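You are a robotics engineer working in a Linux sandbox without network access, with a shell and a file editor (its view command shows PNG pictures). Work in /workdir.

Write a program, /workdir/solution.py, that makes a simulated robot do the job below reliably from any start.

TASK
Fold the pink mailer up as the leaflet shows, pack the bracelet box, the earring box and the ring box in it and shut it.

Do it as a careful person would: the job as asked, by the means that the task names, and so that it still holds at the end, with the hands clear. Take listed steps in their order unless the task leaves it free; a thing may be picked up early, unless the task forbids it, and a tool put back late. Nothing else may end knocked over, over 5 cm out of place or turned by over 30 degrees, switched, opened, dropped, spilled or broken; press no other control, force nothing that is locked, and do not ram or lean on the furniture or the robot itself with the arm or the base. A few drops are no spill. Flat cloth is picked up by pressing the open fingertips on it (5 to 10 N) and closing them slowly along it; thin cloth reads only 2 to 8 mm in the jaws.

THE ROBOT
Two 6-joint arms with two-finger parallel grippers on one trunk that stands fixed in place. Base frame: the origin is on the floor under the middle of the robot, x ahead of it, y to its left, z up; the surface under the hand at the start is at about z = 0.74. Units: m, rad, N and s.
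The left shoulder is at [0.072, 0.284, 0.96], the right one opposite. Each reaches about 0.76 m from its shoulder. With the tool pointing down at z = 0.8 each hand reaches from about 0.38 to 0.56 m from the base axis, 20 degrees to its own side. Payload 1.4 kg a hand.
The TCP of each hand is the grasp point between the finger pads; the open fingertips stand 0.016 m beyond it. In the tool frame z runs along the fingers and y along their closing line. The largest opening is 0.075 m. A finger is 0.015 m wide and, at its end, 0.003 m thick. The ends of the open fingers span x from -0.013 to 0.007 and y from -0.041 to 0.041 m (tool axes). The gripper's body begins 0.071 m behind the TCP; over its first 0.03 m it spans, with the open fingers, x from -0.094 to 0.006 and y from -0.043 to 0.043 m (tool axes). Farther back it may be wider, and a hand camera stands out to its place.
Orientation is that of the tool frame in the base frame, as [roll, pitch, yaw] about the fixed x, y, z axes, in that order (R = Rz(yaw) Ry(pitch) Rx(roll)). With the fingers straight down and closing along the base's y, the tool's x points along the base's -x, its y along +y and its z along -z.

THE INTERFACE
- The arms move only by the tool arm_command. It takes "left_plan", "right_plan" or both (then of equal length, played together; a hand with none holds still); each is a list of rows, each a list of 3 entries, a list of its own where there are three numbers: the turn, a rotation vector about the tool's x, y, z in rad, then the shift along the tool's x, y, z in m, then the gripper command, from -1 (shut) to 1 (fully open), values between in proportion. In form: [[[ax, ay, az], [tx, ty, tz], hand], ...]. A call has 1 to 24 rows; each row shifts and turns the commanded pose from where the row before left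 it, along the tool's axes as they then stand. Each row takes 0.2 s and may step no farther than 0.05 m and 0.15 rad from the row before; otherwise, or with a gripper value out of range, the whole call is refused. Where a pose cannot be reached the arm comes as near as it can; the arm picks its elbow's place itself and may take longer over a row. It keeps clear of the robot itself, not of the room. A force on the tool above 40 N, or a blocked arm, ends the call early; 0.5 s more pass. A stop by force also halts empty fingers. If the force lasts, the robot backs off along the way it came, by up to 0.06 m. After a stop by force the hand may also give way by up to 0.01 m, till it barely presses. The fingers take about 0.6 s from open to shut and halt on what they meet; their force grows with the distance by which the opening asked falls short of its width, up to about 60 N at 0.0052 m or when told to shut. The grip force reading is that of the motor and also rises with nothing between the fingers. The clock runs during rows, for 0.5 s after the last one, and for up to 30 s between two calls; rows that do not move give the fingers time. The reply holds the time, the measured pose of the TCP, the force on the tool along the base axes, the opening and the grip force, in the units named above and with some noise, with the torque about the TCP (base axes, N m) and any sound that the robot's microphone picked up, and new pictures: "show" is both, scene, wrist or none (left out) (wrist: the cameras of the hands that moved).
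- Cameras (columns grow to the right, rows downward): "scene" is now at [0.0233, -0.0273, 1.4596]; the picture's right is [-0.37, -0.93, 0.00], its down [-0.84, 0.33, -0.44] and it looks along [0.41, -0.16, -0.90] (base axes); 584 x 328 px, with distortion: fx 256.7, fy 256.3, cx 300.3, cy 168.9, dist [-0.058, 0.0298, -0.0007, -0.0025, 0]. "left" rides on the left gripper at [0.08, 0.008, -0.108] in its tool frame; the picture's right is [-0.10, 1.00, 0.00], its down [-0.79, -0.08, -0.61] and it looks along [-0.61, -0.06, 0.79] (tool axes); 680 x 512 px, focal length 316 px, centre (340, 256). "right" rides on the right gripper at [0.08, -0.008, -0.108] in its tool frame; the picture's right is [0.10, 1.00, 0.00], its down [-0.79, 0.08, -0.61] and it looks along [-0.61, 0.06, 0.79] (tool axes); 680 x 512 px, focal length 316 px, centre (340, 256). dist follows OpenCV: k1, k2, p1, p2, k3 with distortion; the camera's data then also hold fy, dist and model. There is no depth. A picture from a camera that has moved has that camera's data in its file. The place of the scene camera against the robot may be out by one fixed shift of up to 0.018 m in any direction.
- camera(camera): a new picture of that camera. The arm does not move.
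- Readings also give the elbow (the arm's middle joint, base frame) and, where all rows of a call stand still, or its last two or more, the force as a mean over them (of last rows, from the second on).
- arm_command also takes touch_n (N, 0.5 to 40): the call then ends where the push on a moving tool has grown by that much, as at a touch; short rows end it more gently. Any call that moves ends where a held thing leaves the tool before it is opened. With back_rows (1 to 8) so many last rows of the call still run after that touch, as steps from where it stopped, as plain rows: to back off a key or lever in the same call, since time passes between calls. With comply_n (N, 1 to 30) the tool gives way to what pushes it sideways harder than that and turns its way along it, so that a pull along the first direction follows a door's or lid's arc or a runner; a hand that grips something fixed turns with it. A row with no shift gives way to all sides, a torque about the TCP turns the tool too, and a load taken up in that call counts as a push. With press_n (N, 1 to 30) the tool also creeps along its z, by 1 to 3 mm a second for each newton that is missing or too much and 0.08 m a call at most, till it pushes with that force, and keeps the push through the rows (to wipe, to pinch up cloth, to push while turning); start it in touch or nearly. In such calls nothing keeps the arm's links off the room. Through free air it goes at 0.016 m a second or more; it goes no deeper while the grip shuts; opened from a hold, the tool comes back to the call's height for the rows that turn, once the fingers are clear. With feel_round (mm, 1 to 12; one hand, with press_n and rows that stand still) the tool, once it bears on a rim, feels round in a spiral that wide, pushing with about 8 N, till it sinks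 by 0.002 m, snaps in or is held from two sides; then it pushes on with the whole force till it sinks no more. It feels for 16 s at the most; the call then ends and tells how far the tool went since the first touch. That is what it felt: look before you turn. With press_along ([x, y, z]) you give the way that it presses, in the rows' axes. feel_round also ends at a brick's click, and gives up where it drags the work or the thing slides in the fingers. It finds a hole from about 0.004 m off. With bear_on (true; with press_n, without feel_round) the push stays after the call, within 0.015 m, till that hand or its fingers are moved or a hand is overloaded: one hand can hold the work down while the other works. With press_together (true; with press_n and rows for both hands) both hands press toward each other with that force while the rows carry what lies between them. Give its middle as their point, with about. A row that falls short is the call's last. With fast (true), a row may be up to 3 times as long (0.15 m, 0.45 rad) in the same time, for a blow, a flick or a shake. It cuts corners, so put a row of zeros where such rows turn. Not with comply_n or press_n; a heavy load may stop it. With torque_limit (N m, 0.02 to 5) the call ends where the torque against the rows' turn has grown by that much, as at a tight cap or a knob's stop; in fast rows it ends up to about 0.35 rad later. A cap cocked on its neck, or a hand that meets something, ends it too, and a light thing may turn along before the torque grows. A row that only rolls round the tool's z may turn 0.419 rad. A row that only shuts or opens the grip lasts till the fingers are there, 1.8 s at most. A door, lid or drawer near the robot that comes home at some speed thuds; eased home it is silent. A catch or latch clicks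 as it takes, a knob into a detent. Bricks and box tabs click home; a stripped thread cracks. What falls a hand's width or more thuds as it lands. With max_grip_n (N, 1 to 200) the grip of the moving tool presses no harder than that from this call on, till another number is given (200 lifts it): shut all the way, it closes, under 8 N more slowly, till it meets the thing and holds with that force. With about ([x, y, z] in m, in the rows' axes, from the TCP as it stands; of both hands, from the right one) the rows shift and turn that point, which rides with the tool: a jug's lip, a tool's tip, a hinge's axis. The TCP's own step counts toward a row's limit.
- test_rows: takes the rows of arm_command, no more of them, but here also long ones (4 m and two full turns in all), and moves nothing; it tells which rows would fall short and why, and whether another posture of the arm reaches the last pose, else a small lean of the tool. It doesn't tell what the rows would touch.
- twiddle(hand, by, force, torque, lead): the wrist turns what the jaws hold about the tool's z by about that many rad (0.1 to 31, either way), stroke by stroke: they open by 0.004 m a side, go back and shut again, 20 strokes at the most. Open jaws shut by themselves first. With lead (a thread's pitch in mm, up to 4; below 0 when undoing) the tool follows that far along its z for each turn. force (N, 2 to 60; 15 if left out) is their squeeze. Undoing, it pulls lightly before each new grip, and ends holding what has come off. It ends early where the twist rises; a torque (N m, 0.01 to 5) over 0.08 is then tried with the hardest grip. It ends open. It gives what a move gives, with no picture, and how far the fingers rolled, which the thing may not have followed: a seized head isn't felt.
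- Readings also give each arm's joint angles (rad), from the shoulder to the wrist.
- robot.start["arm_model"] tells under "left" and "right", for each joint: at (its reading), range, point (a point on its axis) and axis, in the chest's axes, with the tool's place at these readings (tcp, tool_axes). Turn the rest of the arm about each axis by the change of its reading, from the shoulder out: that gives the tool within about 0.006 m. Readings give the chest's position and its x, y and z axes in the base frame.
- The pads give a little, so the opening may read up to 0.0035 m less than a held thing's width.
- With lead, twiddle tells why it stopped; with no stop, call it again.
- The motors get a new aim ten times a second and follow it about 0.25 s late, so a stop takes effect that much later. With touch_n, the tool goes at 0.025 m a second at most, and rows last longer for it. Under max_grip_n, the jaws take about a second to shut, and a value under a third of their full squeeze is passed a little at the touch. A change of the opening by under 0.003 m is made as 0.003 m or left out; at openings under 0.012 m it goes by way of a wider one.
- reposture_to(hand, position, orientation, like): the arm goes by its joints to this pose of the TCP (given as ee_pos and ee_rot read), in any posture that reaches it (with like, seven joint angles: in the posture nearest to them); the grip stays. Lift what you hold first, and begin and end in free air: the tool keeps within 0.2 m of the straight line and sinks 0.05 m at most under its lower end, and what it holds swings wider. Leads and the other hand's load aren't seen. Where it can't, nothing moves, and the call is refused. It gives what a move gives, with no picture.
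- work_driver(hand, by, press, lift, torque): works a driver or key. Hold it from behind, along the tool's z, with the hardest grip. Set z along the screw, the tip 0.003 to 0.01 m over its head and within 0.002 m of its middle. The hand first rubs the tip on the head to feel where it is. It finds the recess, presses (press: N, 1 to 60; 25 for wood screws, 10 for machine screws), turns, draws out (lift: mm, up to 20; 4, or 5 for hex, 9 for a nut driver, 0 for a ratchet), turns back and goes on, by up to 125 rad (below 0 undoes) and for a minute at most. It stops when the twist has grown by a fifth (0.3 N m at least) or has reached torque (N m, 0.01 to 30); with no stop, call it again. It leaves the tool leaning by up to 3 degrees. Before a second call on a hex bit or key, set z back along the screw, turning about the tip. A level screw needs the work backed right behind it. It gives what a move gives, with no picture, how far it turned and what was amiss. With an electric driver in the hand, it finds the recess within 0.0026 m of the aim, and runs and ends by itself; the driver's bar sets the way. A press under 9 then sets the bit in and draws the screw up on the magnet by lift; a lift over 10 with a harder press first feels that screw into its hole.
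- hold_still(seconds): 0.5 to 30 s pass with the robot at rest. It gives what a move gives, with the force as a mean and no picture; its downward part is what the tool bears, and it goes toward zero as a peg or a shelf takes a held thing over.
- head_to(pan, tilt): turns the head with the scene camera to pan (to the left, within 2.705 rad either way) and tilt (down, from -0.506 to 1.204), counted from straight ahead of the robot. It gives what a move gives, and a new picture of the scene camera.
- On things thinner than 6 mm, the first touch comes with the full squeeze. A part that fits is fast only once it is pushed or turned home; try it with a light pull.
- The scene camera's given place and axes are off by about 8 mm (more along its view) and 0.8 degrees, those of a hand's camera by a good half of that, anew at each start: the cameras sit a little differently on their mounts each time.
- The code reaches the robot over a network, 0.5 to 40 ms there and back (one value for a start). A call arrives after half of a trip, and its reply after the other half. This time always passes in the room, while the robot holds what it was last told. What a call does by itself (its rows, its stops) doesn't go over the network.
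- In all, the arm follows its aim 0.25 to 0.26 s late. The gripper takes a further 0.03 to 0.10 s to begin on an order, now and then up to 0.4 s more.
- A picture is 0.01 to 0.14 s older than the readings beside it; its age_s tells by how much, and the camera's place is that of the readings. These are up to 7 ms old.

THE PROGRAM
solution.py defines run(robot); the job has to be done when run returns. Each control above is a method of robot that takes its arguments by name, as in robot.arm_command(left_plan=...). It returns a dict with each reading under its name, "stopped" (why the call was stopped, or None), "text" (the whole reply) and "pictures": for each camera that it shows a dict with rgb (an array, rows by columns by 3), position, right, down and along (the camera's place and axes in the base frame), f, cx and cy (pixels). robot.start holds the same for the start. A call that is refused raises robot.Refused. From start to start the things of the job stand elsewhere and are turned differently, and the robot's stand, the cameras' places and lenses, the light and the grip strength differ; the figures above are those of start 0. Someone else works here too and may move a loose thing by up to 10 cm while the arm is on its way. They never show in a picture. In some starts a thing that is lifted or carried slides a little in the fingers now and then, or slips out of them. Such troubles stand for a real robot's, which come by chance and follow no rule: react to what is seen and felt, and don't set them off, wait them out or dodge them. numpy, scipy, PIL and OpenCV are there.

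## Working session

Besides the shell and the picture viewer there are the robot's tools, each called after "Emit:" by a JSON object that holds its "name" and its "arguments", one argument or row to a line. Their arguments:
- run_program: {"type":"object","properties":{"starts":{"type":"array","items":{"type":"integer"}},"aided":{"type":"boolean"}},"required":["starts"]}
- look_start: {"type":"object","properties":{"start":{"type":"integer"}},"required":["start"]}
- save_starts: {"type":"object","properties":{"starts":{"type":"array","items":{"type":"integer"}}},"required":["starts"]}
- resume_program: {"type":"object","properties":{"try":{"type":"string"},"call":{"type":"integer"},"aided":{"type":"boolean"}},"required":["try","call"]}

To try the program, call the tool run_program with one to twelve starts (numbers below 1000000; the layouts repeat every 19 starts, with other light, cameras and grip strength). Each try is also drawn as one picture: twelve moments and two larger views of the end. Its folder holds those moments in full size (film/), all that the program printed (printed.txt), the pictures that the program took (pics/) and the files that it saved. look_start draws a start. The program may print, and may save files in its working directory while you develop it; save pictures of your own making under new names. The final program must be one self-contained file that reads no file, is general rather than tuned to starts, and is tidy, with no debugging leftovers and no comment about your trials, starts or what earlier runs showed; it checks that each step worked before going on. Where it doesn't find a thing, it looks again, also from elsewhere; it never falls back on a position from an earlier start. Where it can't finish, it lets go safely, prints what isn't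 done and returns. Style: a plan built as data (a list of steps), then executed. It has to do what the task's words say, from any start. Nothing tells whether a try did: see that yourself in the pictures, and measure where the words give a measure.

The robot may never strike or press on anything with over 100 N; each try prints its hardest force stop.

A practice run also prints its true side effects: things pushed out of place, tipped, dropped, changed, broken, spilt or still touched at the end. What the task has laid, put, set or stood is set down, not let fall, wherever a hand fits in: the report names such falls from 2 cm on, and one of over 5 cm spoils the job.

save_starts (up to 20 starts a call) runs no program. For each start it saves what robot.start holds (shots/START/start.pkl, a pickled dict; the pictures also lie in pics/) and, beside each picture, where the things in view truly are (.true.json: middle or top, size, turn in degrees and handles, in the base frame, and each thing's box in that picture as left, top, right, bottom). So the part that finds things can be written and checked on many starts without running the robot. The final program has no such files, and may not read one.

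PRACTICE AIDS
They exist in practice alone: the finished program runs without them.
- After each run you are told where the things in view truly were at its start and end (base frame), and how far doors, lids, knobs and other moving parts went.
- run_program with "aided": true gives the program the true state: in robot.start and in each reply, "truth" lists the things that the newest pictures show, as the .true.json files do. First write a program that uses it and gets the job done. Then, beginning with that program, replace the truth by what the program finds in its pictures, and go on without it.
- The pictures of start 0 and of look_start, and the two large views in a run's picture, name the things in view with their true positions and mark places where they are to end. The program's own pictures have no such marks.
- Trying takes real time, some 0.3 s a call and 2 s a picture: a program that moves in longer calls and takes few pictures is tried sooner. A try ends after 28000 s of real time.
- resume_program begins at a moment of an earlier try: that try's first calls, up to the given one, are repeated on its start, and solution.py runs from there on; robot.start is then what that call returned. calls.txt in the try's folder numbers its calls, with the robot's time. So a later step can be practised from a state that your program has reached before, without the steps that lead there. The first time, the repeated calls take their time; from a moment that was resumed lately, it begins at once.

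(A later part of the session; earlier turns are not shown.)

```bash
cd /workdir/dev; cat core.py
```

```text
import cv2
import numpy as np
from scipy.ndimage import map_coordinates
from scipy.optimize import least_squares
from scipy.spatial.transform import Rotation

TABLE = 740.0
CARD = 3.0
DOWN = np.diag([-1.0, 1.0, -1.0])
UP = np.array([0.0, 0.0, 1.0])
JOINTS = [0, 1, 3, 4, 5, 6]


class Trouble(Exception):
    """A step could not be finished."""


# ---------------------------------------------------------------- geometry

def vec(*values):
    return np.array(values, float)


def unit(v):
    return v / (np.linalg.norm(v, axis=-1, keepdims=True) + 1e-12)


def turn(axis, degrees):
    """Rotation matrix about a unit axis."""
    x, y, z = axis
    k = np.array([[0, -z, y], [z, 0, -x], [-y, x, 0]], float)
    a = np.radians(degrees)
    return np.eye(3) + np.sin(a) * k + (1 - np.cos(a)) * k @ k


def rx(degrees):
    return turn((1, 0, 0), degrees)


def ry(degrees):
    return turn((0, 1, 0), degrees)


def rz(degrees):
    return turn((0, 0, 1), degrees)


def exp_rot(v):
    """Rotation matrix of a rotation vector in degrees."""
    size = np.linalg.norm(v)
    return turn(v / size, size) if size > 1e-9 else np.eye(3)


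def log_rot(rot):
    """Rotation vector, in degrees, of a rotation matrix."""
    return np.degrees(Rotation.from_matrix(rot).as_rotvec())


class Pose:
    """A rigid frame: its origin and its axes."""

    def __init__(self, at, rot):
        self.at, self.rot = np.array(at, float), rot

    def __matmul__(self, other):
        if isinstance(other, Pose):
            return Pose(self.at + self.rot @ other.at, self.rot @ other.rot)
        return np.asarray(other, float) @ self.rot.T + self.at

    def inverse(self):
        return Pose(-self.rot.T @ self.at, self.rot.T)

    def shifted(self, by):
        return Pose(self.at + by, self.rot)

    def nudged(self, change):
        return Pose(self.at + change[:3], exp_rot(change[3:6]) @ self.rot)

    def change_to(self, other):
        return np.r_[other.at - self.at, log_rot(other.rot @ self.rot.T)]


def on_table(x, y, yaw):
    return Pose((x, y, TABLE), rz(yaw))


# ---------------------------------------------------------------- pictures

class View:
    """One picture, with the camera's place and what the pixels look like."""

    def __init__(self, picture):
        axes = np.c_[picture['right'], picture['down'], picture['along']]
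        self.given = Pose(1000 * np.array(picture['position']), Rotation.from_matrix(axes).as_matrix())
        self.pose = self.given
        self.focal = vec(picture['f'], picture.get('fy', picture['f']))
        self.centre = vec(picture['cx'], picture['cy']) - 0.5
        self.dist = np.array(picture.get('dist', np.zeros(5)), float)
        self.rgb = cv2.GaussianBlur(np.asarray(picture['rgb'], np.float32), (0, 0), 0.6)
        logs = np.log(self.rgb + 6)
        self.pink = logs[..., 0] + logs[..., 2] - 2 * logs[..., 1]
        self.light = self.rgb.mean(2)

    def project(self, points, pose=None):
        pose = pose or self.pose
        c = (points - pose.at) @ pose.rot
        x, y = (c[:, :2] / np.maximum(c[:, 2:], 1.0)).T
        k1, k2, p1, p2, k3 = self.dist
        r = np.minimum(x * x + y * y, 3.0)
        s = 1 + k1 * r + k2 * r ** 2 + k3 * r ** 3
        return self.centre + self.focal * np.c_[x * s + 2 * p1 * x * y + p2 * (r + 2 * x * x),
                                                y * s + 2 * p2 * x * y + p1 * (r + 2 * y * y)]


def sample(image, pixels):
    return map_coordinates(image, [pixels[..., 1], pixels[..., 0]], order=1, cval=np.nan)


# ---------------------------------------------------------------- the flat blank

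OUTLINE = [[(-116.8, 12), (-116.8, 89)], [(-114.4, 95), (-112.5, 117.3), (-98.9, 141.5), (-62, 141.5)],
           [(-57.6, 144), (-57.6, 154)], [(-53.7, 156), (-50.7, 218.5)], [(-49, 218.8), (-41, 218.8)],
           [(-17, 218.8), (17, 218.8)], [(41, 218.8), (49, 218.8)], [(50.7, 218.5), (53.7, 156)],
           [(57.6, 154), (57.6, 144)], [(62, 141.5), (98.9, 141.5), (112.7, 117.3), (114.4, 95)],
           [(122.2, 94.4), (129.3, 105.7), (140.4, 116.5), (153.6, 126.1), (165.8, 133.2), (201.6, 133.3), (219.7, 82.5)],
           [(230, 77), (261.3, 77), (270.6, 73.6), (277.1, 67.7), (281.1, 58.6), (281.1, 0)]]


def outline_points(step=4.0):
    points, normals = [], []
    for line in OUTLINE:
        for a, b in zip(np.array(line, float), np.array(line[1:], float)):
            count = max(1, int(np.linalg.norm(b - a) / step))
            dx, dy = unit(b - a)
            for s in (np.arange(count) + 0.5) / count:
                x, y = a + s * (b - a)
                points += [(x, y, CARD), (x, -y, CARD)]
                normals += [(-dy, dx, 0), (-dy, -dx, 0)]
    return np.array(points), np.array(normals)


def pink_edges(view, pixels, normals, reach):
    """Where pink ends along each normal, within reach pixels: (found, offsets)."""
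    steps = np.arange(-reach - 8, reach + 9)
    spots = pixels[:, None] + steps[None, :, None] * normals[:, None]
    pink, light = sample(view.pink, spots), sample(view.light, spots)
    middle = np.arange(8, 9 + 2 * reach)

    def mean(values, first, last):
        return sum(values[:, middle + j] for j in range(first, last + 1)) / (last - first + 1)

    inside = mean(pink, -4, -2)
    fall = mean(pink, -2, -1) - mean(pink, 1, 2)
    likely = (inside > 0.2) & (inside - mean(pink, 5, 8) > 0.25) & (mean(light, 5, 8) > 0.6 * mean(light, -4, -2))
    score = np.where(likely, fall, -1) - 0.002 * np.abs(steps[middle])
    best, rows = score.argmax(1), np.arange(len(pixels))
    found = (score[rows, best] > 0.08) & (best > 0) & (best < 2 * reach)
    a, b, c = (fall[rows, np.clip(best, 1, 2 * reach - 1) + j] for j in (-1, 0, 1))
    return found, best - reach + np.clip(np.nan_to_num(0.5 * (a - c) / (a - 2 * b + c - 1e-9)), -0.7, 0.7)


def camera_from_blank(view, guess, reaches=(40, 30, 20, 12, 6, 4, 3, 3)):
    """The camera's pose in the flat blank's frame and how well it is known, or None."""
    points, outward = outline_points()
    pose = guess
    for reach in reaches:
        pixels = view.project(points, pose)
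        along = view.project(points + np.cross(outward, UP), pose) - pixels
        normals = unit(np.c_[along[:, 1], -along[:, 0]])
        normals *= np.sign(((view.project(points + outward, pose) - pixels) * normals).sum(1))[:, None]
        found, offsets = pink_edges(view, pixels, normals, reach)
        if found.sum() < 40:
            return None
        seen, normals = (pixels + offsets[:, None] * normals)[found], normals[found]

        def misfit(change):
            gaps = ((view.project(points[found], pose.nudged(change)) - seen) * normals).sum(1)
            return np.r_[gaps, reach * change * np.repeat([0.02, 0.035], 3)]

        fit = least_squares(misfit, np.zeros(6), loss='cauchy', f_scale=max(0.5, reach / 5),
                            x_scale=np.repeat([3, 0.6], 3), max_nfev=15)
        pose = pose.nudged(fit.x)
    if np.median(np.abs(fit.fun[:-6])) > 0.45:
        return None
    return pose, np.linalg.inv(fit.jac.T @ fit.jac)


def find_fingertips(view, expected):
    """The pixels of the two fingertips, which are dark and point up the picture."""
    tips = []
    for u, v in expected.astype(int) - 30:
        patch = cv2.resize(view.light[v:v + 60, u:u + 60], None, fx=4, fy=4, interpolation=cv2.INTER_CUBIC)
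        level = np.percentile(patch, (3, 65)).mean()
        _, labels, stats, _ = cv2.connectedComponentsWithStats((patch < level).astype(np.uint8))
        rows, columns = np.nonzero(labels == 1 + stats[1:, 4].argmax())
        tips.append((u + (columns[rows < rows.min() + 10].mean() + 0.5) / 4 - 0.5, v + rows.min() / 4 - 0.5))
    return np.array(tips)


# ---------------------------------------------------------------- the arms

class Arm:
    """One arm: its kinematics, the errors of its readings, and the pose it was last told."""

    MASSES = vec(0, 1.2, 1.0, 0.45, 0.4, 0.7)
    SAG = vec(0, 0.04, 0.11, 0.53, 0.25, -0.6)
    SPREAD = vec(0.5, 0.7, 0.4, 4, 4, 4, 20, 20, 10, 4, 4, 5, 0.4, 0.4, 0.3)

    def __init__(self, side, start):
        model = start['arm_model'][side]
        chest = Pose(1000 * np.array(start['chest position']), np.array(start['chest axes'], float).T)
        self.side, self.sign = side, 1 if side == 'left' else -1
        self.zero = np.degrees(model['at'])[JOINTS]
        self.limits = np.degrees(model['range'])[JOINTS]
        self.points = chest @ (1000 * np.array(model['point'])[JOINTS])
        self.axes = unit(np.array(model['axis'])[JOINTS] @ chest.rot.T)
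        tool_axes = Rotation.from_matrix(np.array(model['tool_axes']).T).as_matrix()
        self.tool = chest @ Pose(1000 * np.array(model['tcp']), tool_axes)
        self.errors = np.zeros(15)
        self.take(start)
        self.told, self.opening = self.read, 75.0
        self.mount = self.read.inverse() @ View(start['pictures'][side]).given

    def take(self, reply):
        rot = Rotation.from_euler('xyz', reply[self.side + '_ee_rot']).as_matrix()
        self.read = Pose(1000 * np.array(reply[self.side + '_ee_pos']), rot)
        self.joints = np.degrees(reply[self.side + '_joint angles'])[JOINTS]
        self.width = 1000 * reply[self.side + '_width']
        self.force = np.array(reply[self.side + '_wrist_force'])

    def chain(self, joints):
        """The tool's pose by the book, with each joint's point and axis."""
        frame, points, axes = Pose((0, 0, 0), np.eye(3)), [], []
        for point, axis, angle in zip(self.points, self.axes, joints - self.zero):
            points.append(frame @ point)
            axes.append(frame.rot @ axis)
            rot = turn(axis, angle)
            frame = frame @ Pose(point - rot @ point, rot)
        return frame @ self.tool, np.array(points), np.array(axes)

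    def corrected(self, read, joints, errors=None):
        """Where the tool truly is when it reads so."""
        errors = self.errors if errors is None else errors
        book, points, axes = self.chain(joints)
        centres = np.r_[(points[:4] + points[1:5]) / 2, [points[5], book @ (-40, 0, -100)]]
        weights = np.cumsum(self.MASSES[::-1])[::-1]
        moments = np.cumsum((self.MASSES[:, None] * centres)[::-1], 0)[::-1] - weights[:, None] * points
        torques = -9.81e-3 * (moments[:, 1] * axes[:, 0] - moments[:, 0] * axes[:, 1])
        bent = self.chain(joints + errors[:6] + self.SAG * torques)[0]
        return Pose(read.at + bent.at - book.at + errors[6:9], bent.rot @ book.rot.T @ read.rot)

    def camera(self, tool, errors=None):
        errors = self.errors if errors is None else errors
        return tool @ self.mount.nudged(errors[9:])

    @property
    def pose(self):
        return self.corrected(self.read, self.joints)

    def solve(self, goal, joints):
        """Joint readings that truly put the tool at goal, and the distance left."""
        for _ in range(40):
            book, points, axes = self.chain(joints)
            gap = self.corrected(book, joints).change_to(goal) * (1, 1, 1, 3, 3, 3)
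            if np.linalg.norm(gap) < 0.05:
                break
            slope = np.r_[np.radians(np.cross(axes, book.at - points)).T, 3 * axes.T]
            step = slope.T @ np.linalg.solve(slope @ slope.T + 0.01 * np.eye(6), gap)
            joints = np.clip(joints + step * min(1, 20 / np.abs(step).max()), *self.limits.T)
        return joints, np.linalg.norm(gap)

    def calibrate(self, sights, blank):
        """Fit the reading errors to sights of the flat blank and of the fingertips."""
        def misfit(errors):
            gaps = [errors / self.SPREAD]
            for view, read, joints, width, seen, spread, tips in sights:
                tool = self.corrected(read, joints, errors)
                gap = seen.change_to(blank.inverse() @ self.camera(tool, errors))
                gaps.append(np.linalg.solve(np.linalg.cholesky(spread + np.diag([0.8] * 3 + [0.03] * 3)), gap))
                gaps.append(1.5 * (view.project(fingertips(width), self.mount.nudged(errors[9:])) - tips).ravel())
            return np.concatenate(gaps)

        fit = least_squares(misfit, self.errors, loss='soft_l1', f_scale=2.0, x_scale=self.SPREAD, max_nfev=20)
        self.errors = fit.x
        return np.sqrt(np.mean(fit.fun ** 2))


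def fingertips(width):
    """The corners of the two fingertips that the hand's camera sees, in the tool frame."""
    return np.array([(6.1, side * (width / 2 + 1.65), 15.5) for side in (1, -1)])
```

```bash
cd /workdir/dev; cat sim.py; cat loc.py mk.py flt; for f in e16.py l6.py l5.py e18.py; do echo "--- $f"; cat $f; done
```

```text
# my own rough model of the robot and the blank, for planning
import mujoco,pickle,numpy as np,cv2
from scipy.spatial import ConvexHull
from scipy.spatial.transform import Rotation as Rot
import core; from core import *
exec(open('/workdir/dev/panels.py').read())
S=lambda a:' '.join('%.6g'%v for v in np.ravel(a))
def box(x0,x1,y0,y1,z0,z1): return np.array([(x,y,z) for x in(x0,x1) for y in(y0,y1) for z in(z0,z1)],float)
def rod(a,b,r):
    d=unit(b-a);u=unit(np.cross(d,(.3,.5,.8)));v=np.cross(d,u);t=np.linspace(0,2*np.pi,10)[:-1]
    ring=r*(np.outer(np.cos(t),u)+np.outer(np.sin(t),v));return np.r_[a+ring,b+ring]
def sl(z,x0,x1,t): return [(x,y,z) for x in(x0,x1) for y in(0,t)]
FING=[np.array(sl(16,-6,6,3)+sl(4,-13,6.5,5),float),np.array(sl(4,-13,6.5,5)+sl(-25,-41,7,12),float),np.array(sl(-25,-41,7,12)+sl(-45,-74,7,22)+sl(-62,-94,7,22),float)]
STIFF={'front wall':6.5,'back wall':6.5,'lid':5.9,'tuck flap':5.5,'ear':2.0,'wing':3.6}
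PARTS=('body','motor','cam','wrist','wrist2','p1','m1','p2','m2')
class Refused(Exception): pass
class Sim:
    Refused=Refused
    def __init__(s,mailer=(380,0,0),rest={},muf=1.0,muc=.5,err=0,seed=0,latched=(),neg=-170,boxes=()):
        st=pickle.load(open('/workdir/shots/13/start.pkl','rb'));s.start=st;s.rng=np.random.default_rng(seed);s.err=err
        core.Arm.SAG=np.zeros(6);s.arms={k:Arm(k,st) for k in('left','right')};meshes=[];s.shapes={}
        def geom(name,v,fr,col,ct=1,ca=1,mass=0,pr=0):
            meshes.append(f'<mesh name="{name}" vertex="{S(v/1e3)}"/>');s.shapes[name]=(v,ConvexHull(v).simplices,col)
            return f'<geom name="{name}" type="mesh" mesh="{name}" friction="{fr} .002 0" contype="{ct}" conaffinity="{ca}" mass="{mass}" priority="{pr}"/>'
        W='';act='';eq=''
        for k,a in s.arms.items():
            K=k[0].upper();ct,ca=(2,5) if k=='left' else (4,3);P=a.points;T=a.tool;col=(200,160,120) if k=='left' else (120,180,120)
            G=lambda n,v,fr=.6:geom(K+n,v,fr,col,ct,ca,pr=2)
            cen=np.r_[(P[:4]+P[1:5])/2,[P[5],T@(-40,0,-100)]]
            for j in range(6):
                W+=f'<body name="{K}{j}" gravcomp="1"><inertial pos="{S(cen[j]/1e3)}" mass="{max(.2,a.MASSES[j])}" diaginertia=".002 .002 .002"/><joint name="{K}{j}" pos="{S(P[j]/1e3)}" axis="{S(a.axes[j])}" armature="{.03 if j<3 else .004}" damping="{(6,12,6,.9,.8,.4)[j]}" frictionloss="{(.3,.8,.35,.06,.05,.04)[j]}" solimpfriction=".99 .999 .001" solreffriction=".004 1"/>'
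                act+=f'<position joint="{K}{j}" kp="{(100,250,100,20,17,10)[j]}"/>'
                if j==1: W+=G('upper',rod(P[1],P[2],38))
                if j==2: W+=G('fore',rod(P[2]+(P[3]-P[2])*.1,P[3],35))
                if j==3: W+=G('wrist',rod(P[3]-a.axes[3]*35,P[3]+a.axes[3]*35,32))+G('wrist2',rod(P[4]-a.axes[4]*10,P[4]+a.axes[4]*70,30))
            W+=G('body',T@box(-94,6,-47,47,-85,-62))+G('motor',T@rod(vec(-44,0,-85),vec(-44,0,-195),28))+G('cam',T@(box(-21,21,-21,21,-21,21)@ry(-37).T+(88,8*a.sign,-118)))+G('bar',T@rod(vec(-20,0,-140),vec(80,0,-140),7))
            for n,g in(('p',1),('m',-1)):
                W+=f'<body name="{K}{n}" gravcomp="1"><inertial pos="{S(T@(0,0,-40)/1e3)}" mass=".1" diaginertia="1e-4 1e-4 1e-4"/><joint name="{K}{n}" type="slide" axis="{S(T.rot[:,1]*g)}" range="0 .0375" armature=".5" damping="60" solreflimit=".004 1"/>'
                W+=''.join(G(n+str(i),T@(f*(1,g,1)),muf) for i,f in enumerate(FING))+'</body>'
            act+=f'<position joint="{K}p" kp="40000" forcerange="-120 120"/>';eq+=f'<joint joint1="{K}p" joint2="{K}m" solref=".003 1" solimp=".99 .999 .001"/>'
            W+='</body>'*6
        def panel(n):
            par,c,u,o=PANELS[n];v=np.array([(x,y,z) for x,y in o for z in(0,3)]);area=ConvexHull(o).volume
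            if n.endswith('ear'): v[:,0]=np.sign(v[:,0])*np.maximum(abs(v[:,0]),60.2)
            k=next((v_ for k_,v_ in STIFF.items() if n.endswith(k_)),4.0)*.0573
            j='<freejoint/>' if not par else f'<joint name="{n}" pos="{S(c/1e3)}" axis="{S(np.cross(u,UP))}" stiffness="{k}" damping="{k*.05}" armature="5e-5" range="{np.radians(neg)} 3" solreflimit=".004 1"/>'
            return f'<body name="{n}">'+j+geom(n,v,muc,(190,150,240),mass=area*6e-7*(4 if not par else 1))+''.join(panel(m) for m in PANELS if PANELS[m][0]==n)+'</body>'
        W+=panel('base')+geom('table',box(180,900,-600,600,700,740),.35,(150,200,220),pr=1)
        for i,(sz,at) in enumerate(boxes): W+=f'<body pos="{S(np.array(at)/1e3)}"><freejoint/>'+geom('box%d'%i,box(*np.outer(sz,(-.5,.5)).ravel()),.5,(200,200,0),mass=.03)+'</body>'
        ex=''.join(f'<exclude body1="{d} outer wall" body2="{d} inner wall"/><exclude body1="base" body2="{d} inner wall"/>' for d in('left','right'))
        s.m=m=mujoco.MjModel.from_xml_string(f'<mujoco><compiler angle="radian"/><option timestep=".001" integrator="implicitfast" cone="elliptic" impratio="10"/><default><geom solref=".003 1" solimp=".97 .995 .001"/></default><asset>{"".join(meshes)}</asset><worldbody>{W}</worldbody><contact>{ex}</contact><equality>{eq}</equality><actuator>{act}</actuator></mujoco>')
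        s.d=d=mujoco.MjData(m);s.d2=mujoco.MjData(m);s.names=[n for n in PANELS if n!='base'];s.hq=np.array([m.joint(n).qposadr[0] for n in s.names]);s.bq=m.jnt_qposadr[m.body('base').jntadr[0]]
        M=on_table(*mailer);d.qpos[s.bq:s.bq+7]=np.r_[M.at/1e3,Rot.from_matrix(M.rot).as_quat(scalar_first=True)]
        d.qpos[s.hq]=m.qpos_spring[s.hq]=np.radians([rest.get(n,0) for n in s.names]);s.latched=set(latched);s.cmd={};s.shots=[];s.touch={};s.peak=np.zeros(len(s.hq));s.off={}
        for i,(k,a) in enumerate(s.arms.items()):
            q=a.solve(Pose((250,a.sign*380,976),DOWN),a.joints)[0];s.cmd[k]=[a.chain(q)[0],q,75.];s.off[k]=s.rng.normal(size=6)*err*vec(.12,.1,.12,.15,.15,.3)
            d.qpos[8*i:8*i+8]=np.r_[np.radians(q-a.zero+s.off[k]),.0375,.0375];d.ctrl[7*i:7*i+7]=d.qpos[8*i:8*i+7]
        s.run(300);s.start=dict(st,**s.reply(),local=s);s.start['pictures']=st['pictures'];s.touch={}
    def run(s,n,goal=None):
        m,d=s.m,s.d
        if goal is not None: d.ctrl[6::7]=np.where(goal[6::7]>d.qpos[6:16:8],np.maximum(d.ctrl[6::7],d.qpos[6:16:8]),d.ctrl[6::7])
        c0=d.ctrl.copy();f=np.zeros(6)
        for i in range(0,n,10):
            if goal is not None:
                c=c0+(goal-c0)*(i+10)/n;c[6::7]=d.ctrl[6::7]+np.clip(goal[6::7]-d.ctrl[6::7],-.0007,.0007);d.ctrl[:]=c
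            mujoco.mj_step(m,d,10);q=d.qpos[s.hq];y=.216;s.peak=np.maximum(s.peak,np.degrees(q))
            m.qpos_spring[s.hq]=np.clip(m.qpos_spring[s.hq],np.minimum(.565*(q-y),q-y),np.maximum(.565*(q+y),q+y))
            for side in('left','right'):
                ix=[s.names.index(side+n) for n in(' outer wall',' wall top',' inner wall')]
                if q[ix[1]]+q[ix[2]]>3.07 and q[ix[0]]>1.4: s.latched.add(side)
                if side in s.latched:
                    m.qpos_spring[s.hq[ix]]=np.pi/2
                    for j in ix: m.joint(s.names[j]).stiffness=6;m.joint(s.names[j]).damping=.1
            if i%50==0:
                for j in range(d.ncon):
                    a,b=sorted((m.geom(d.contact[j].geom1).name,m.geom(d.contact[j].geom2).name))
                    if a=='table' or b=='table' and a[0] not in 'LR': continue
                    mujoco.mj_contactForce(m,d,j,f)
                    if f[0]>.3: s.touch[a,b]=max(s.touch.get((a,b),0),f[0])
    def reply(s):
        d=s.d;o=dict(stopped=None,text='',pictures={},time_s=d.time,dry2=1)
        for i,(k,a) in enumerate(s.arms.items()):
            q=np.degrees(d.qpos[8*i:8*i+6])+a.zero-s.off[k];T,P,A=a.chain(q);J=np.r_[np.cross(A,(T.at-P)/1e3).T,A.T]
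            o.update({k+'_ee_pos':T.at/1e3,k+'_ee_rot':Rot.from_matrix(T.rot).as_euler('xyz'),k+'_joint angles':np.insert(np.radians(q),2,0),k+'_width':2*d.qpos[8*i+6],k+'_wrist_force':-np.linalg.solve(J.T,d.actuator_force[7*i:7*i+6])[:3],k+'_grip_force':-d.actuator_force[7*i+6]/2})
        R=d.body('base').xmat.reshape(3,3)
        o['truth']=[dict(name='pink mailer',centre=d.body('base').xpos.copy(),yaw=np.degrees(np.arctan2(R[1,0],R[0,0]))-90,tilt=np.degrees(np.arccos(min(1,R[2,2]))))]+[dict(name='pink mailer '+n,now=np.degrees(d.qpos[j]),pivot=d.xanchor[s.m.joint(n).id].copy()) for n,j in zip(s.names,s.hq)]
        return o
    def arm_command(s,show=None,max_grip_n=None,**kw):
        n=max(len(kw.get(k+'_plan',[])) for k in s.arms);text=''
        for r in range(n):
            goal=s.d.ctrl.copy();shut=False
            for i,(k,a) in enumerate(s.arms.items()):
                if k+'_plan' in kw:
                    if max_grip_n: s.m.actuator_forcerange[7*i+6]=(-2*min(60,max_grip_n),120)
                    t,sh,g=kw[k+'_plan'][r];assert np.linalg.norm(t)<=.15 and np.linalg.norm(sh)<=.05
                    T=s.cmd[k][0]@Pose(1e3*np.array(sh),exp_rot(np.degrees(t)));q,e=a.solve(T,s.cmd[k][1]);w=(g+1)*37.5
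                    shut|=w!=s.cmd[k][2] and np.linalg.norm(sh)<1e-5 and np.linalg.norm(t)<1e-4;s.cmd[k]=[T,q,w]
                    if e>2: text='out of reach'
                    goal[7*i:7*i+7]=np.r_[np.radians(q-a.zero+s.off[k]),(w if w else -5)/2e3]
            s.run(700 if shut else 200,goal)
            s.d2.qpos[:]=s.d.qpos;s.d2.qpos[:6]=goal[:6];s.d2.qpos[8:14]=goal[7:13];mujoco.mj_kinematics(s.m,s.d2)
            for nm,(v,_,_) in s.shapes.items():
                if nm[0] in'LR' and nm[1:] not in('upper','fore'):
                    b=s.d2.body(s.m.geom(nm).bodyid[0]);w=v@b.xmat.reshape(3,3).T+b.xpos*1e3;cam=nm[1:] in('cam','bar');w=w[w[:,2]<(845 if cam else 890)]
                    if len(w) and w[:,0].min()<(156 if cam else 184): s.touch[nm,'KEEP']=max(s.touch.get((nm,'KEEP'),0),(156 if cam else 184)-w[:,0].min())
            near=min((1e3*mujoco.mj_geomDistance(s.m,s.d2,s.m.geom('L'+a).id,s.m.geom('R'+b).id,.03,None) or 30,a,b) for a in PARTS for b in PARTS)
            if near[0]<20: s.touch['L'+near[1],'R'+near[2]+'!']=max(s.touch.get(('L'+near[1],'R'+near[2]+'!'),0),20-near[0])
        s.run(400,goal);o=s.reply();o['text']=text
        if show: s.snap()
        return o
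    def camera(s,camera): return s.reply()
    def hold_still(s,seconds): s.run(int(min(seconds,3)*1000));return s.reply()
    def head_to(s,**k): return s.reply()
    def contacts(s):
        ab=lambda n:n if n[0] in 'LR' else ''.join(w[0] for w in n.split()) if ' ' in n else n
        t=' '.join('%s~%s:%.0f'%(ab(a),ab(b),f) for (a,b),f in sorted(s.touch.items()));s.touch={};return t
    def snap(s,tag=''):
        tri=[];d=s.d
        for n,(v,fs,col) in s.shapes.items():
            if n in('table','plate') or n[1:] in('upper','fore','wrist','wrist2'): continue
            b=d.body(s.m.geom(n).bodyid[0]);w=v@b.xmat.reshape(3,3).T+b.xpos*1e3;tri+=[(w[f],col) for f in fs]
        s.shots.append((tri,d.body('base').xpos*1e3))
    def picture(s,views=((200,30),),size=230,span=380,cols=6):
        ims=[];c=s.shots[0][1]+(0,0,70)
        for i,(tri,_) in enumerate(s.shots):
            col_=[]
            for az,el in views:
                e=rz(az)@ry(-el)@vec(1,0,0);r=unit(np.cross(UP,e));R=np.array([r,np.cross(r,e),e]);im=np.full((size,size,3),235,np.uint8);zb=np.full((size,size),-1e9)
                for w,col in tri:
                    p=(w-c)@R.T*size/span;p[:,:2]+=size/2;n=np.cross(p[1]-p[0],p[2]-p[0])
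                    if abs(n[2])<1e-6: continue
                    mk=np.zeros((size,size),np.uint8);cv2.fillConvexPoly(mk,(p[:,:2]*16).astype(np.int32),1,shift=4);y,x=np.nonzero(mk)
                    z=np.clip(p[0,2]-(n[0]*(x-p[0,0])+n[1]*(y-p[0,1]))/n[2],p[:,2].min(),p[:,2].max());ok=z>zb[y,x];zb[y[ok],x[ok]]=z[ok]
                    im[y[ok],x[ok]]=np.array(col)*(.5+.5*abs(unit(n)@unit(vec(.4,-.6,.7))))
                col_.append(im)
            im=np.vstack(col_);cv2.putText(im,str(i),(3,14),0,.5,(0,0,0),1);ims.append(im)
        cols=min(cols,len(ims));ims+=[ims[0]*0]*(-len(ims)%cols)
        cv2.imwrite('/tmp/a.png',np.vstack([np.hstack(ims[i:i+cols]) for i in range(0,len(ims),cols)]))
#!/usr/bin/env python3
# loc.py exp.py [key=value ...]: run an experiment on my own model
import sys,os,time,numpy as np
from sim import *
src=open('core.py').read()+open('panels.py').read()+open('devlib.py').read()+open('folds.py').read()+'STATE=None\nBASE=0\n'+open(sys.argv[1]).read()
G={};exec(compile(src,'exp','exec'),G);G['Arm'].SAG=np.zeros(6)
kw=dict(G.get('LOCAL',{}));views=G.get('VIEWS',((200,30),))
for a in sys.argv[2:]:
    k,v=a.split('=',1)
    if k.isupper(): G[k]=eval(v)
    else: kw[k]=eval(v)
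os.chdir('/tmp');t=time.time();r=Sim(**kw)
try: G['run'](r)
finally:
    if r.shots: r.picture(G.get('VIEWS',views))
    print('end',G['angles'](r.reply()),'sim %.0fs real %.0fs'%(r.d.time,time.time()-t))
#!/usr/bin/env python3
# mk.py exp.py [run call]
import sys,glob,pickle,base64,re,py_compile
src=open('core.py').read()+open('panels.py').read()+open('devlib.py').read()+open('folds.py').read()
state='STATE=None\nBASE=0\n'
if len(sys.argv)>2:
    d=sorted(glob.glob('/workdir/runs/'+sys.argv[2]+'*'))[-1];n=int(sys.argv[3])
    log=pickle.load(open(d+'/log.pkl','rb'));base=int(re.search(r'^BASE=(\d+)',open(d+'/solution.py').read(),re.M).group(1))
    st=log[n-base-1]['state']
    src=src.replace("""[Arm(k,robot.start) for k in('left','right')] if STATE is None else pickle.loads(base64.b64decode(STATE))[0]""","""[revive(d) for d in pickle.loads(base64.b64decode(STATE))[0]]""").replace("s.mailer=pickle.loads(base64.b64decode(STATE))[1]","s.mailer=Pose(**pickle.loads(base64.b64decode(STATE))[1])")
    state='STATE=%r\nBASE=%d\ndef revive(d):\n    a=Arm.__new__(Arm);a.__dict__={k:(Pose(**v) if isinstance(v,dict) else v) for k,v in d.items()};return a\n'%(base64.b64encode(pickle.dumps(st)),n)
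    print(d.split('/')[-1],n)
open('../solution.py','w').write(src+state+open(sys.argv[1]).read());py_compile.compile('../solution.py',doraise=True)
#!/bin/bash
sed -E 's/ w-?0//g; s/[LR][pm]0~base:[0-9]*//g; s/ M[0-9,-]* -?[0-9]* t0/&/; s/  +/ /g' | cut -c1-${1:-230}
--- e16.py
LOCAL=dict(mailer=(337,9,-10),rest={'right lid wing':18,'back wall':69,'lid':-13});VIEWS=((235,35),)
def run(robot):
    g=Rig(robot);L,R=g.arms;g.angle={'back wall':68,'lid':-13};g.resync(L,R);g.track();g.quiet=True
    ready(g,L,R);shift(g,400,0,0);ready(g,L,R);g.track()
    front_pinch(g,R);ready(g,R,show='both');g.track();g.quiet=False
    front_fold(g,R,L);g.go(L,*unhold(g));g.quiet=True;g.angle['front wall']=68;ready(g,L,R,show='both');g.track()
    for P,H in((R,L),(L,R)):
        g.go(H,*hold(g,H,0,H.sign*45,aim(H.sign,100,95,27)),step=20,tag='hold')
        for end,top in(('back',148),('front',160)):
            ear_fold(g,P,H,end,top);ready(g,P,show='both');g.track()
        g.go(H,*unhold(g));ready(g,H,show='both')
    g.track()
--- l6.py
LOCAL=dict(mailer=(400,0,0),rest={'right lid wing':18,'back wall':69,'lid':-13,'front wall':68,'right inner wall':15,'right front ear':82,'left front ear':82,'right back ear':75,'left back ear':75});VIEWS=((180,15),)
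def run(robot):
    g=Rig(robot);L,R=g.arms;g.track();P,H=R,L;s=P.sign
    side_raise(g,P,H);g.go(H,*unhold(g));g.track();ear_press(g,H);side_close(g,P);ear_release(g,H)
--- l5.py
LOCAL=dict(mailer=(400,0,0),rest={'right lid wing':18,'back wall':69,'lid':-13,'front wall':68});VIEWS=((235,35),)
def run(robot):
    g=Rig(robot);L,R=g.arms;g.track();P,H=R,L;s=P.sign
    g.go(H,*hold(g,H,0,-s*45,aim(-s,100,95,27)),step=20,tag='hold')
    ear_fold(g,P,H,'back');g.track();ear_fold(g,P,H,'front')
--- e18.py
def run(robot):
    g=Rig(robot);g.quiet=True;g.mailer=on_table(300,0,0);L,R=g.arms
    at={L:vec(10,290,0),R:vec(20,-400,0)};rot={L:aim(1,180,180,0),R:aim(-1,100,100,28)}
    def to(d,wait=3):
        o=g.move({a:[(at[a]+d,rot[a],TIP,0)]+[None]*wait for a in g.arms},step=12)
        print(len(LOG)+BASE,d,*[x for a in g.arms for x in(g.mailer.inverse()@(a.pose@TIP)-at[a],a.force)],extra(o))
    to(vec(0,0,60));to(vec(0,0,12))
    for z in(6,3,0,-2,-4,-6): to(vec(0,0,z))
    to(vec(0,0,-6),15)
    for z in(-3,0,3,6,12): to(vec(0,0,z))
    to(vec(0,0,-3))
    for d in((-5,0),(-10,0),(-15,0),(0,0),(5,0),(10,0),(0,0),(0,7),(0,14),(0,0),(0,-7),(0,-14)): to(vec(*d,-3))
    to(vec(0,0,60))
```

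View /workdir/start0/pics/000_scene.png

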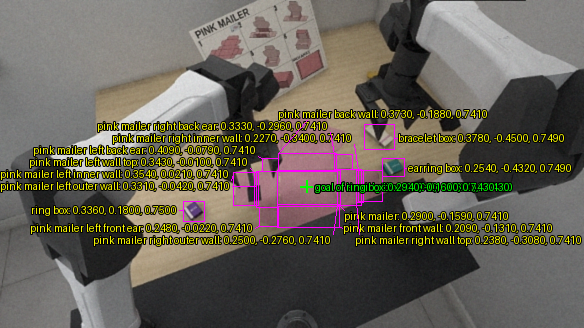

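```bash
cd /workdir/runs; ls; cat 032*/printed.txt | cut -c1-170 | head -40; cat 031*/printed.txt | cut -c1-200 | head -40
```

```text
002_start13
003_start14
004_start13
005_start13
006_start13
007_start6
007_start7
007_start9
008_start13
009_start13
010_start13
011_start13
012_start13
013_start13
014_start13
015_start13
016_start13
017_start13
018_start13
019_start13
020_start13
021_start13
022_start13
023_start13
024_start13
025_start13
026_start13
027_start13
028_start13
029_start13
030_start13
030_start5
031_start13
032_start13
16 [ 0.  0. 60.] [ 0.3 -0.5 60.7] [ 0.4 -0.6  0.7] [-0.8 -0.8 59.1] [-2.3  2.8  0.8] 
17 [ 0.  0. 12.] [ 0.4 -0.1 13.1] [-0.4  0.2  1.4] [-1.3 -0.8 11.6] [-1.  -0.2  1. ] 
18 [0. 0. 6.] [ 0.3 -0.1  7.2] [-0.4 -0.4  1.5] [-0.8 -1.   5.6] [-0.6  0.   2.7] 
19 [0. 0. 3.] [0.3 0.1 3.7] [-0.6 -0.7  2.5] [-1.1 -0.9  2.3] [-2.7  1.5  3.3] 
20 [0. 0. 0.] [0.7 0.2 0.9] [-1.9 -0.2  1.4] [-0.9 -0.3  1.6] [-0.2  0.6 11.5] 
21 [ 0.  0. -2.] [ 0.5 -0.2 -1.3] [-0.9 -0.2  1.4] [-0.5 -0.1  1.3] [-0.7 -2.  17.1] 
22 [ 0.  0. -4.] [ 0.4 -0.2 -1.8] [-1.  -0.1  8.1] [-0.4 -0.1  1. ] [-1.7 -2.4 21.2] 
23 [ 0.  0. -6.] [ 0.2 -0.4 -2.5] [-1.5  0.2 15.6] [-2.   1.3  0.3] [-1.4 -2.8 25.6] 
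24 [ 0.  0. -6.] [ 0.2 -0.4 -2.5] [-0.3  0.8 16.4] [-2.   1.3  0.3] [-2.7 -3.4 26.5] 
25 [ 0.  0. -3.] [ 0.5 -0.1 -1.5] [ 3.3 -0.8  4.6] [-0.8  0.   1. ] [ 0.4 -4.8 18.6] 
26 [0. 0. 0.] [ 0.5 -0.1 -0.6] [ 4.3 -0.6 -2.1] [-0.5  0.1  2.2] [-0.5 -4.3  9.6] 
27 [0. 0. 3.] [ 0.2 -0.3  2.3] [ 0.6  0.  -3. ] [-0.6 -0.   2.6] [ 1.6 -3.7  1.6] 
28 [0. 0. 6.] [0.9 0.1 5.5] [ 1.8 -0.4 -2.3] [0.  0.2 4.2] [ 1.5 -2.8 -1.6] 
29 [ 0.  0. 12.] [ 0.7  0.  11.6] [-0.8  0.  -2.4] [-0.1  0.4 10. ] [ 0.6 -1.2 -1.5] 
30 [ 0.  0. -3.] [ 0.9 -0.2 -1.5] [-0.4  0.   3.5] [-0.3  0.7  1.5] [-1.7 -1.1 16.9] 
31 [-5.  0. -3.] [ 0.2  0.2 -1.3] [4.1 0.6 6.5] [-1.3  0.8  1.5] [ 1.7 -2.9 16.8] 
32 [-10.   0.  -3.] [-0.9  0.  -1.4] [ 4.2  0.  11.5] [-2.   0.7  1.3] [ 1.9 -3.3 15.7] 
33 [-15.   0.  -3.] [-1.5 -0.1 -1.6] [ 4.8  0.  12.6] [-2.9  0.4  1.2] [ 2.5 -1.4 14.8] 
34 [ 0.  0. -3.] [ 0.8  0.2 -1.6] [-3.2 -0.7  5.1] [-0.2  0.9  1.4] [-4.  -2.5 17.3] 
35 [ 5.  0. -3.] [ 2.1  0.4 -1.4] [-4.5 -0.3  4.1] [0.4 1.2 1.2] [-4.2 -2.7 17.6] 
36 [10.  0. -3.] [ 4.9 -0.  -1.3] [-4.3  0.8  2.8] [0.8 1.  1.2] [-4.7 -3.8 19.2] 
37 [ 0.  0. -3.] [ 4.   0.4 -1.7] [ 4.4 -0.6  8.5] [-0.3  0.9  1.1] [-0.5 -3.7 17.3] 
38 [ 0.  7. -3.] [ 3.8  1.7 -1.8] [ 2.3 -2.9  5.8] [-1.3  2.9  0.7] [-2.3 -7.5 20. ] 
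39 [ 0. 14. -3.] [ 3.7  3.3 -1.8] [-1.2 -3.6  6.4] [-2.4  3.7 -0.1] [-2.  -9.5 25.3] 
40 [ 0.  0. -3.] [ 3.9 -0.1 -1.5] [3.7 1.  5.4] [-0.2  0.8  1.3] [-1.3 -1.5 18. ] 
41 [ 0. -7. -3.] [ 4.  -1.3 -1.2] [3.2 3.5 5.7] [-0.5 -1.1  1.5] [-0.7  1.  14.9] 
42 [  0. -14.  -3.] [ 3.6 -2.4 -1.5] [-2.2  4.4  6.8] [-1.  -2.9  1.7] [0.1 3.4 9.6] 
43 [ 0.  0. 60.] [ 1.1  1.  59.3] [-0.1 -0.7 -2.6] [-0.3  2.  58.8] [ 0.3 -1.8 -1.5] 
resync left 103.8 [-0.6  0.6 -0.3  0.1 -0.   0.2] 
resync right 104.5 [-0.2 -0.2  0.1  0.   0.   0. ] 
44 look Rw=19 M337,9,741 -10 t0
46 look Rw=19 M337,9,741 -10 t0
51 look Rw=19 b=57 lid=-13 M359,5,741 -6 t0
56 look Rw=19 b=56 M371,3,741 -4 t0
61 look Rw=19 b=56 M375,2,741 -4 t0
63 look Rw=19 M375,2,741 -4 t0
70 look Rw=19 M371,1,741 -5 t0
71 hold l(22,27,2) e(-6,5,-5) F(2,3,20) w0   
72 at r(-130,-39,82) e(-1,1,76) F(1,2,1) w0 b=55 f=4 lid=-13 M371,1,741 -5 t0 right hand out of reach, approached as far as the arm can: row 15 (row 15: the arm would meet the robot's body; short by 0
Traceback (most recent call last):
  File "solution.py", line 611, in run
    front_fold(g,R,L);g.go(L,*unhold(g));g.quiet=True;g.angle['front wall']=68;ready(g,L,R,show='both');g.track()
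    ~~~~~~~~~~^^^^^^^
  File "solution.py", line 546, in front_fold
    g.go(P,(p+(-9,0,90),S,TIP,0),(p+(-9,0,1),S,TIP,0),tag='at',show=SHOW)
    ~~~~^^^^^^^^^^^^^^^^^^^^^^^^^^^^^^^^^^^^^^^^^^^^^^^^^^^^^^^^^^^^^^^^^
  File "solution.py", line 427, in go
    def go(s,arm,*way,**kw): return s.move({arm:way},**kw)
                                    ~~~~~~^^^^^^^^^^^^^^^^
  File "solution.py", line 418, in move
    if 'out of reach' in ex and not s.local: raise Trouble('short')
                                             ^^^^^^^^^^^^^^^^^^^^^^
<run_path>.Trouble: short
```

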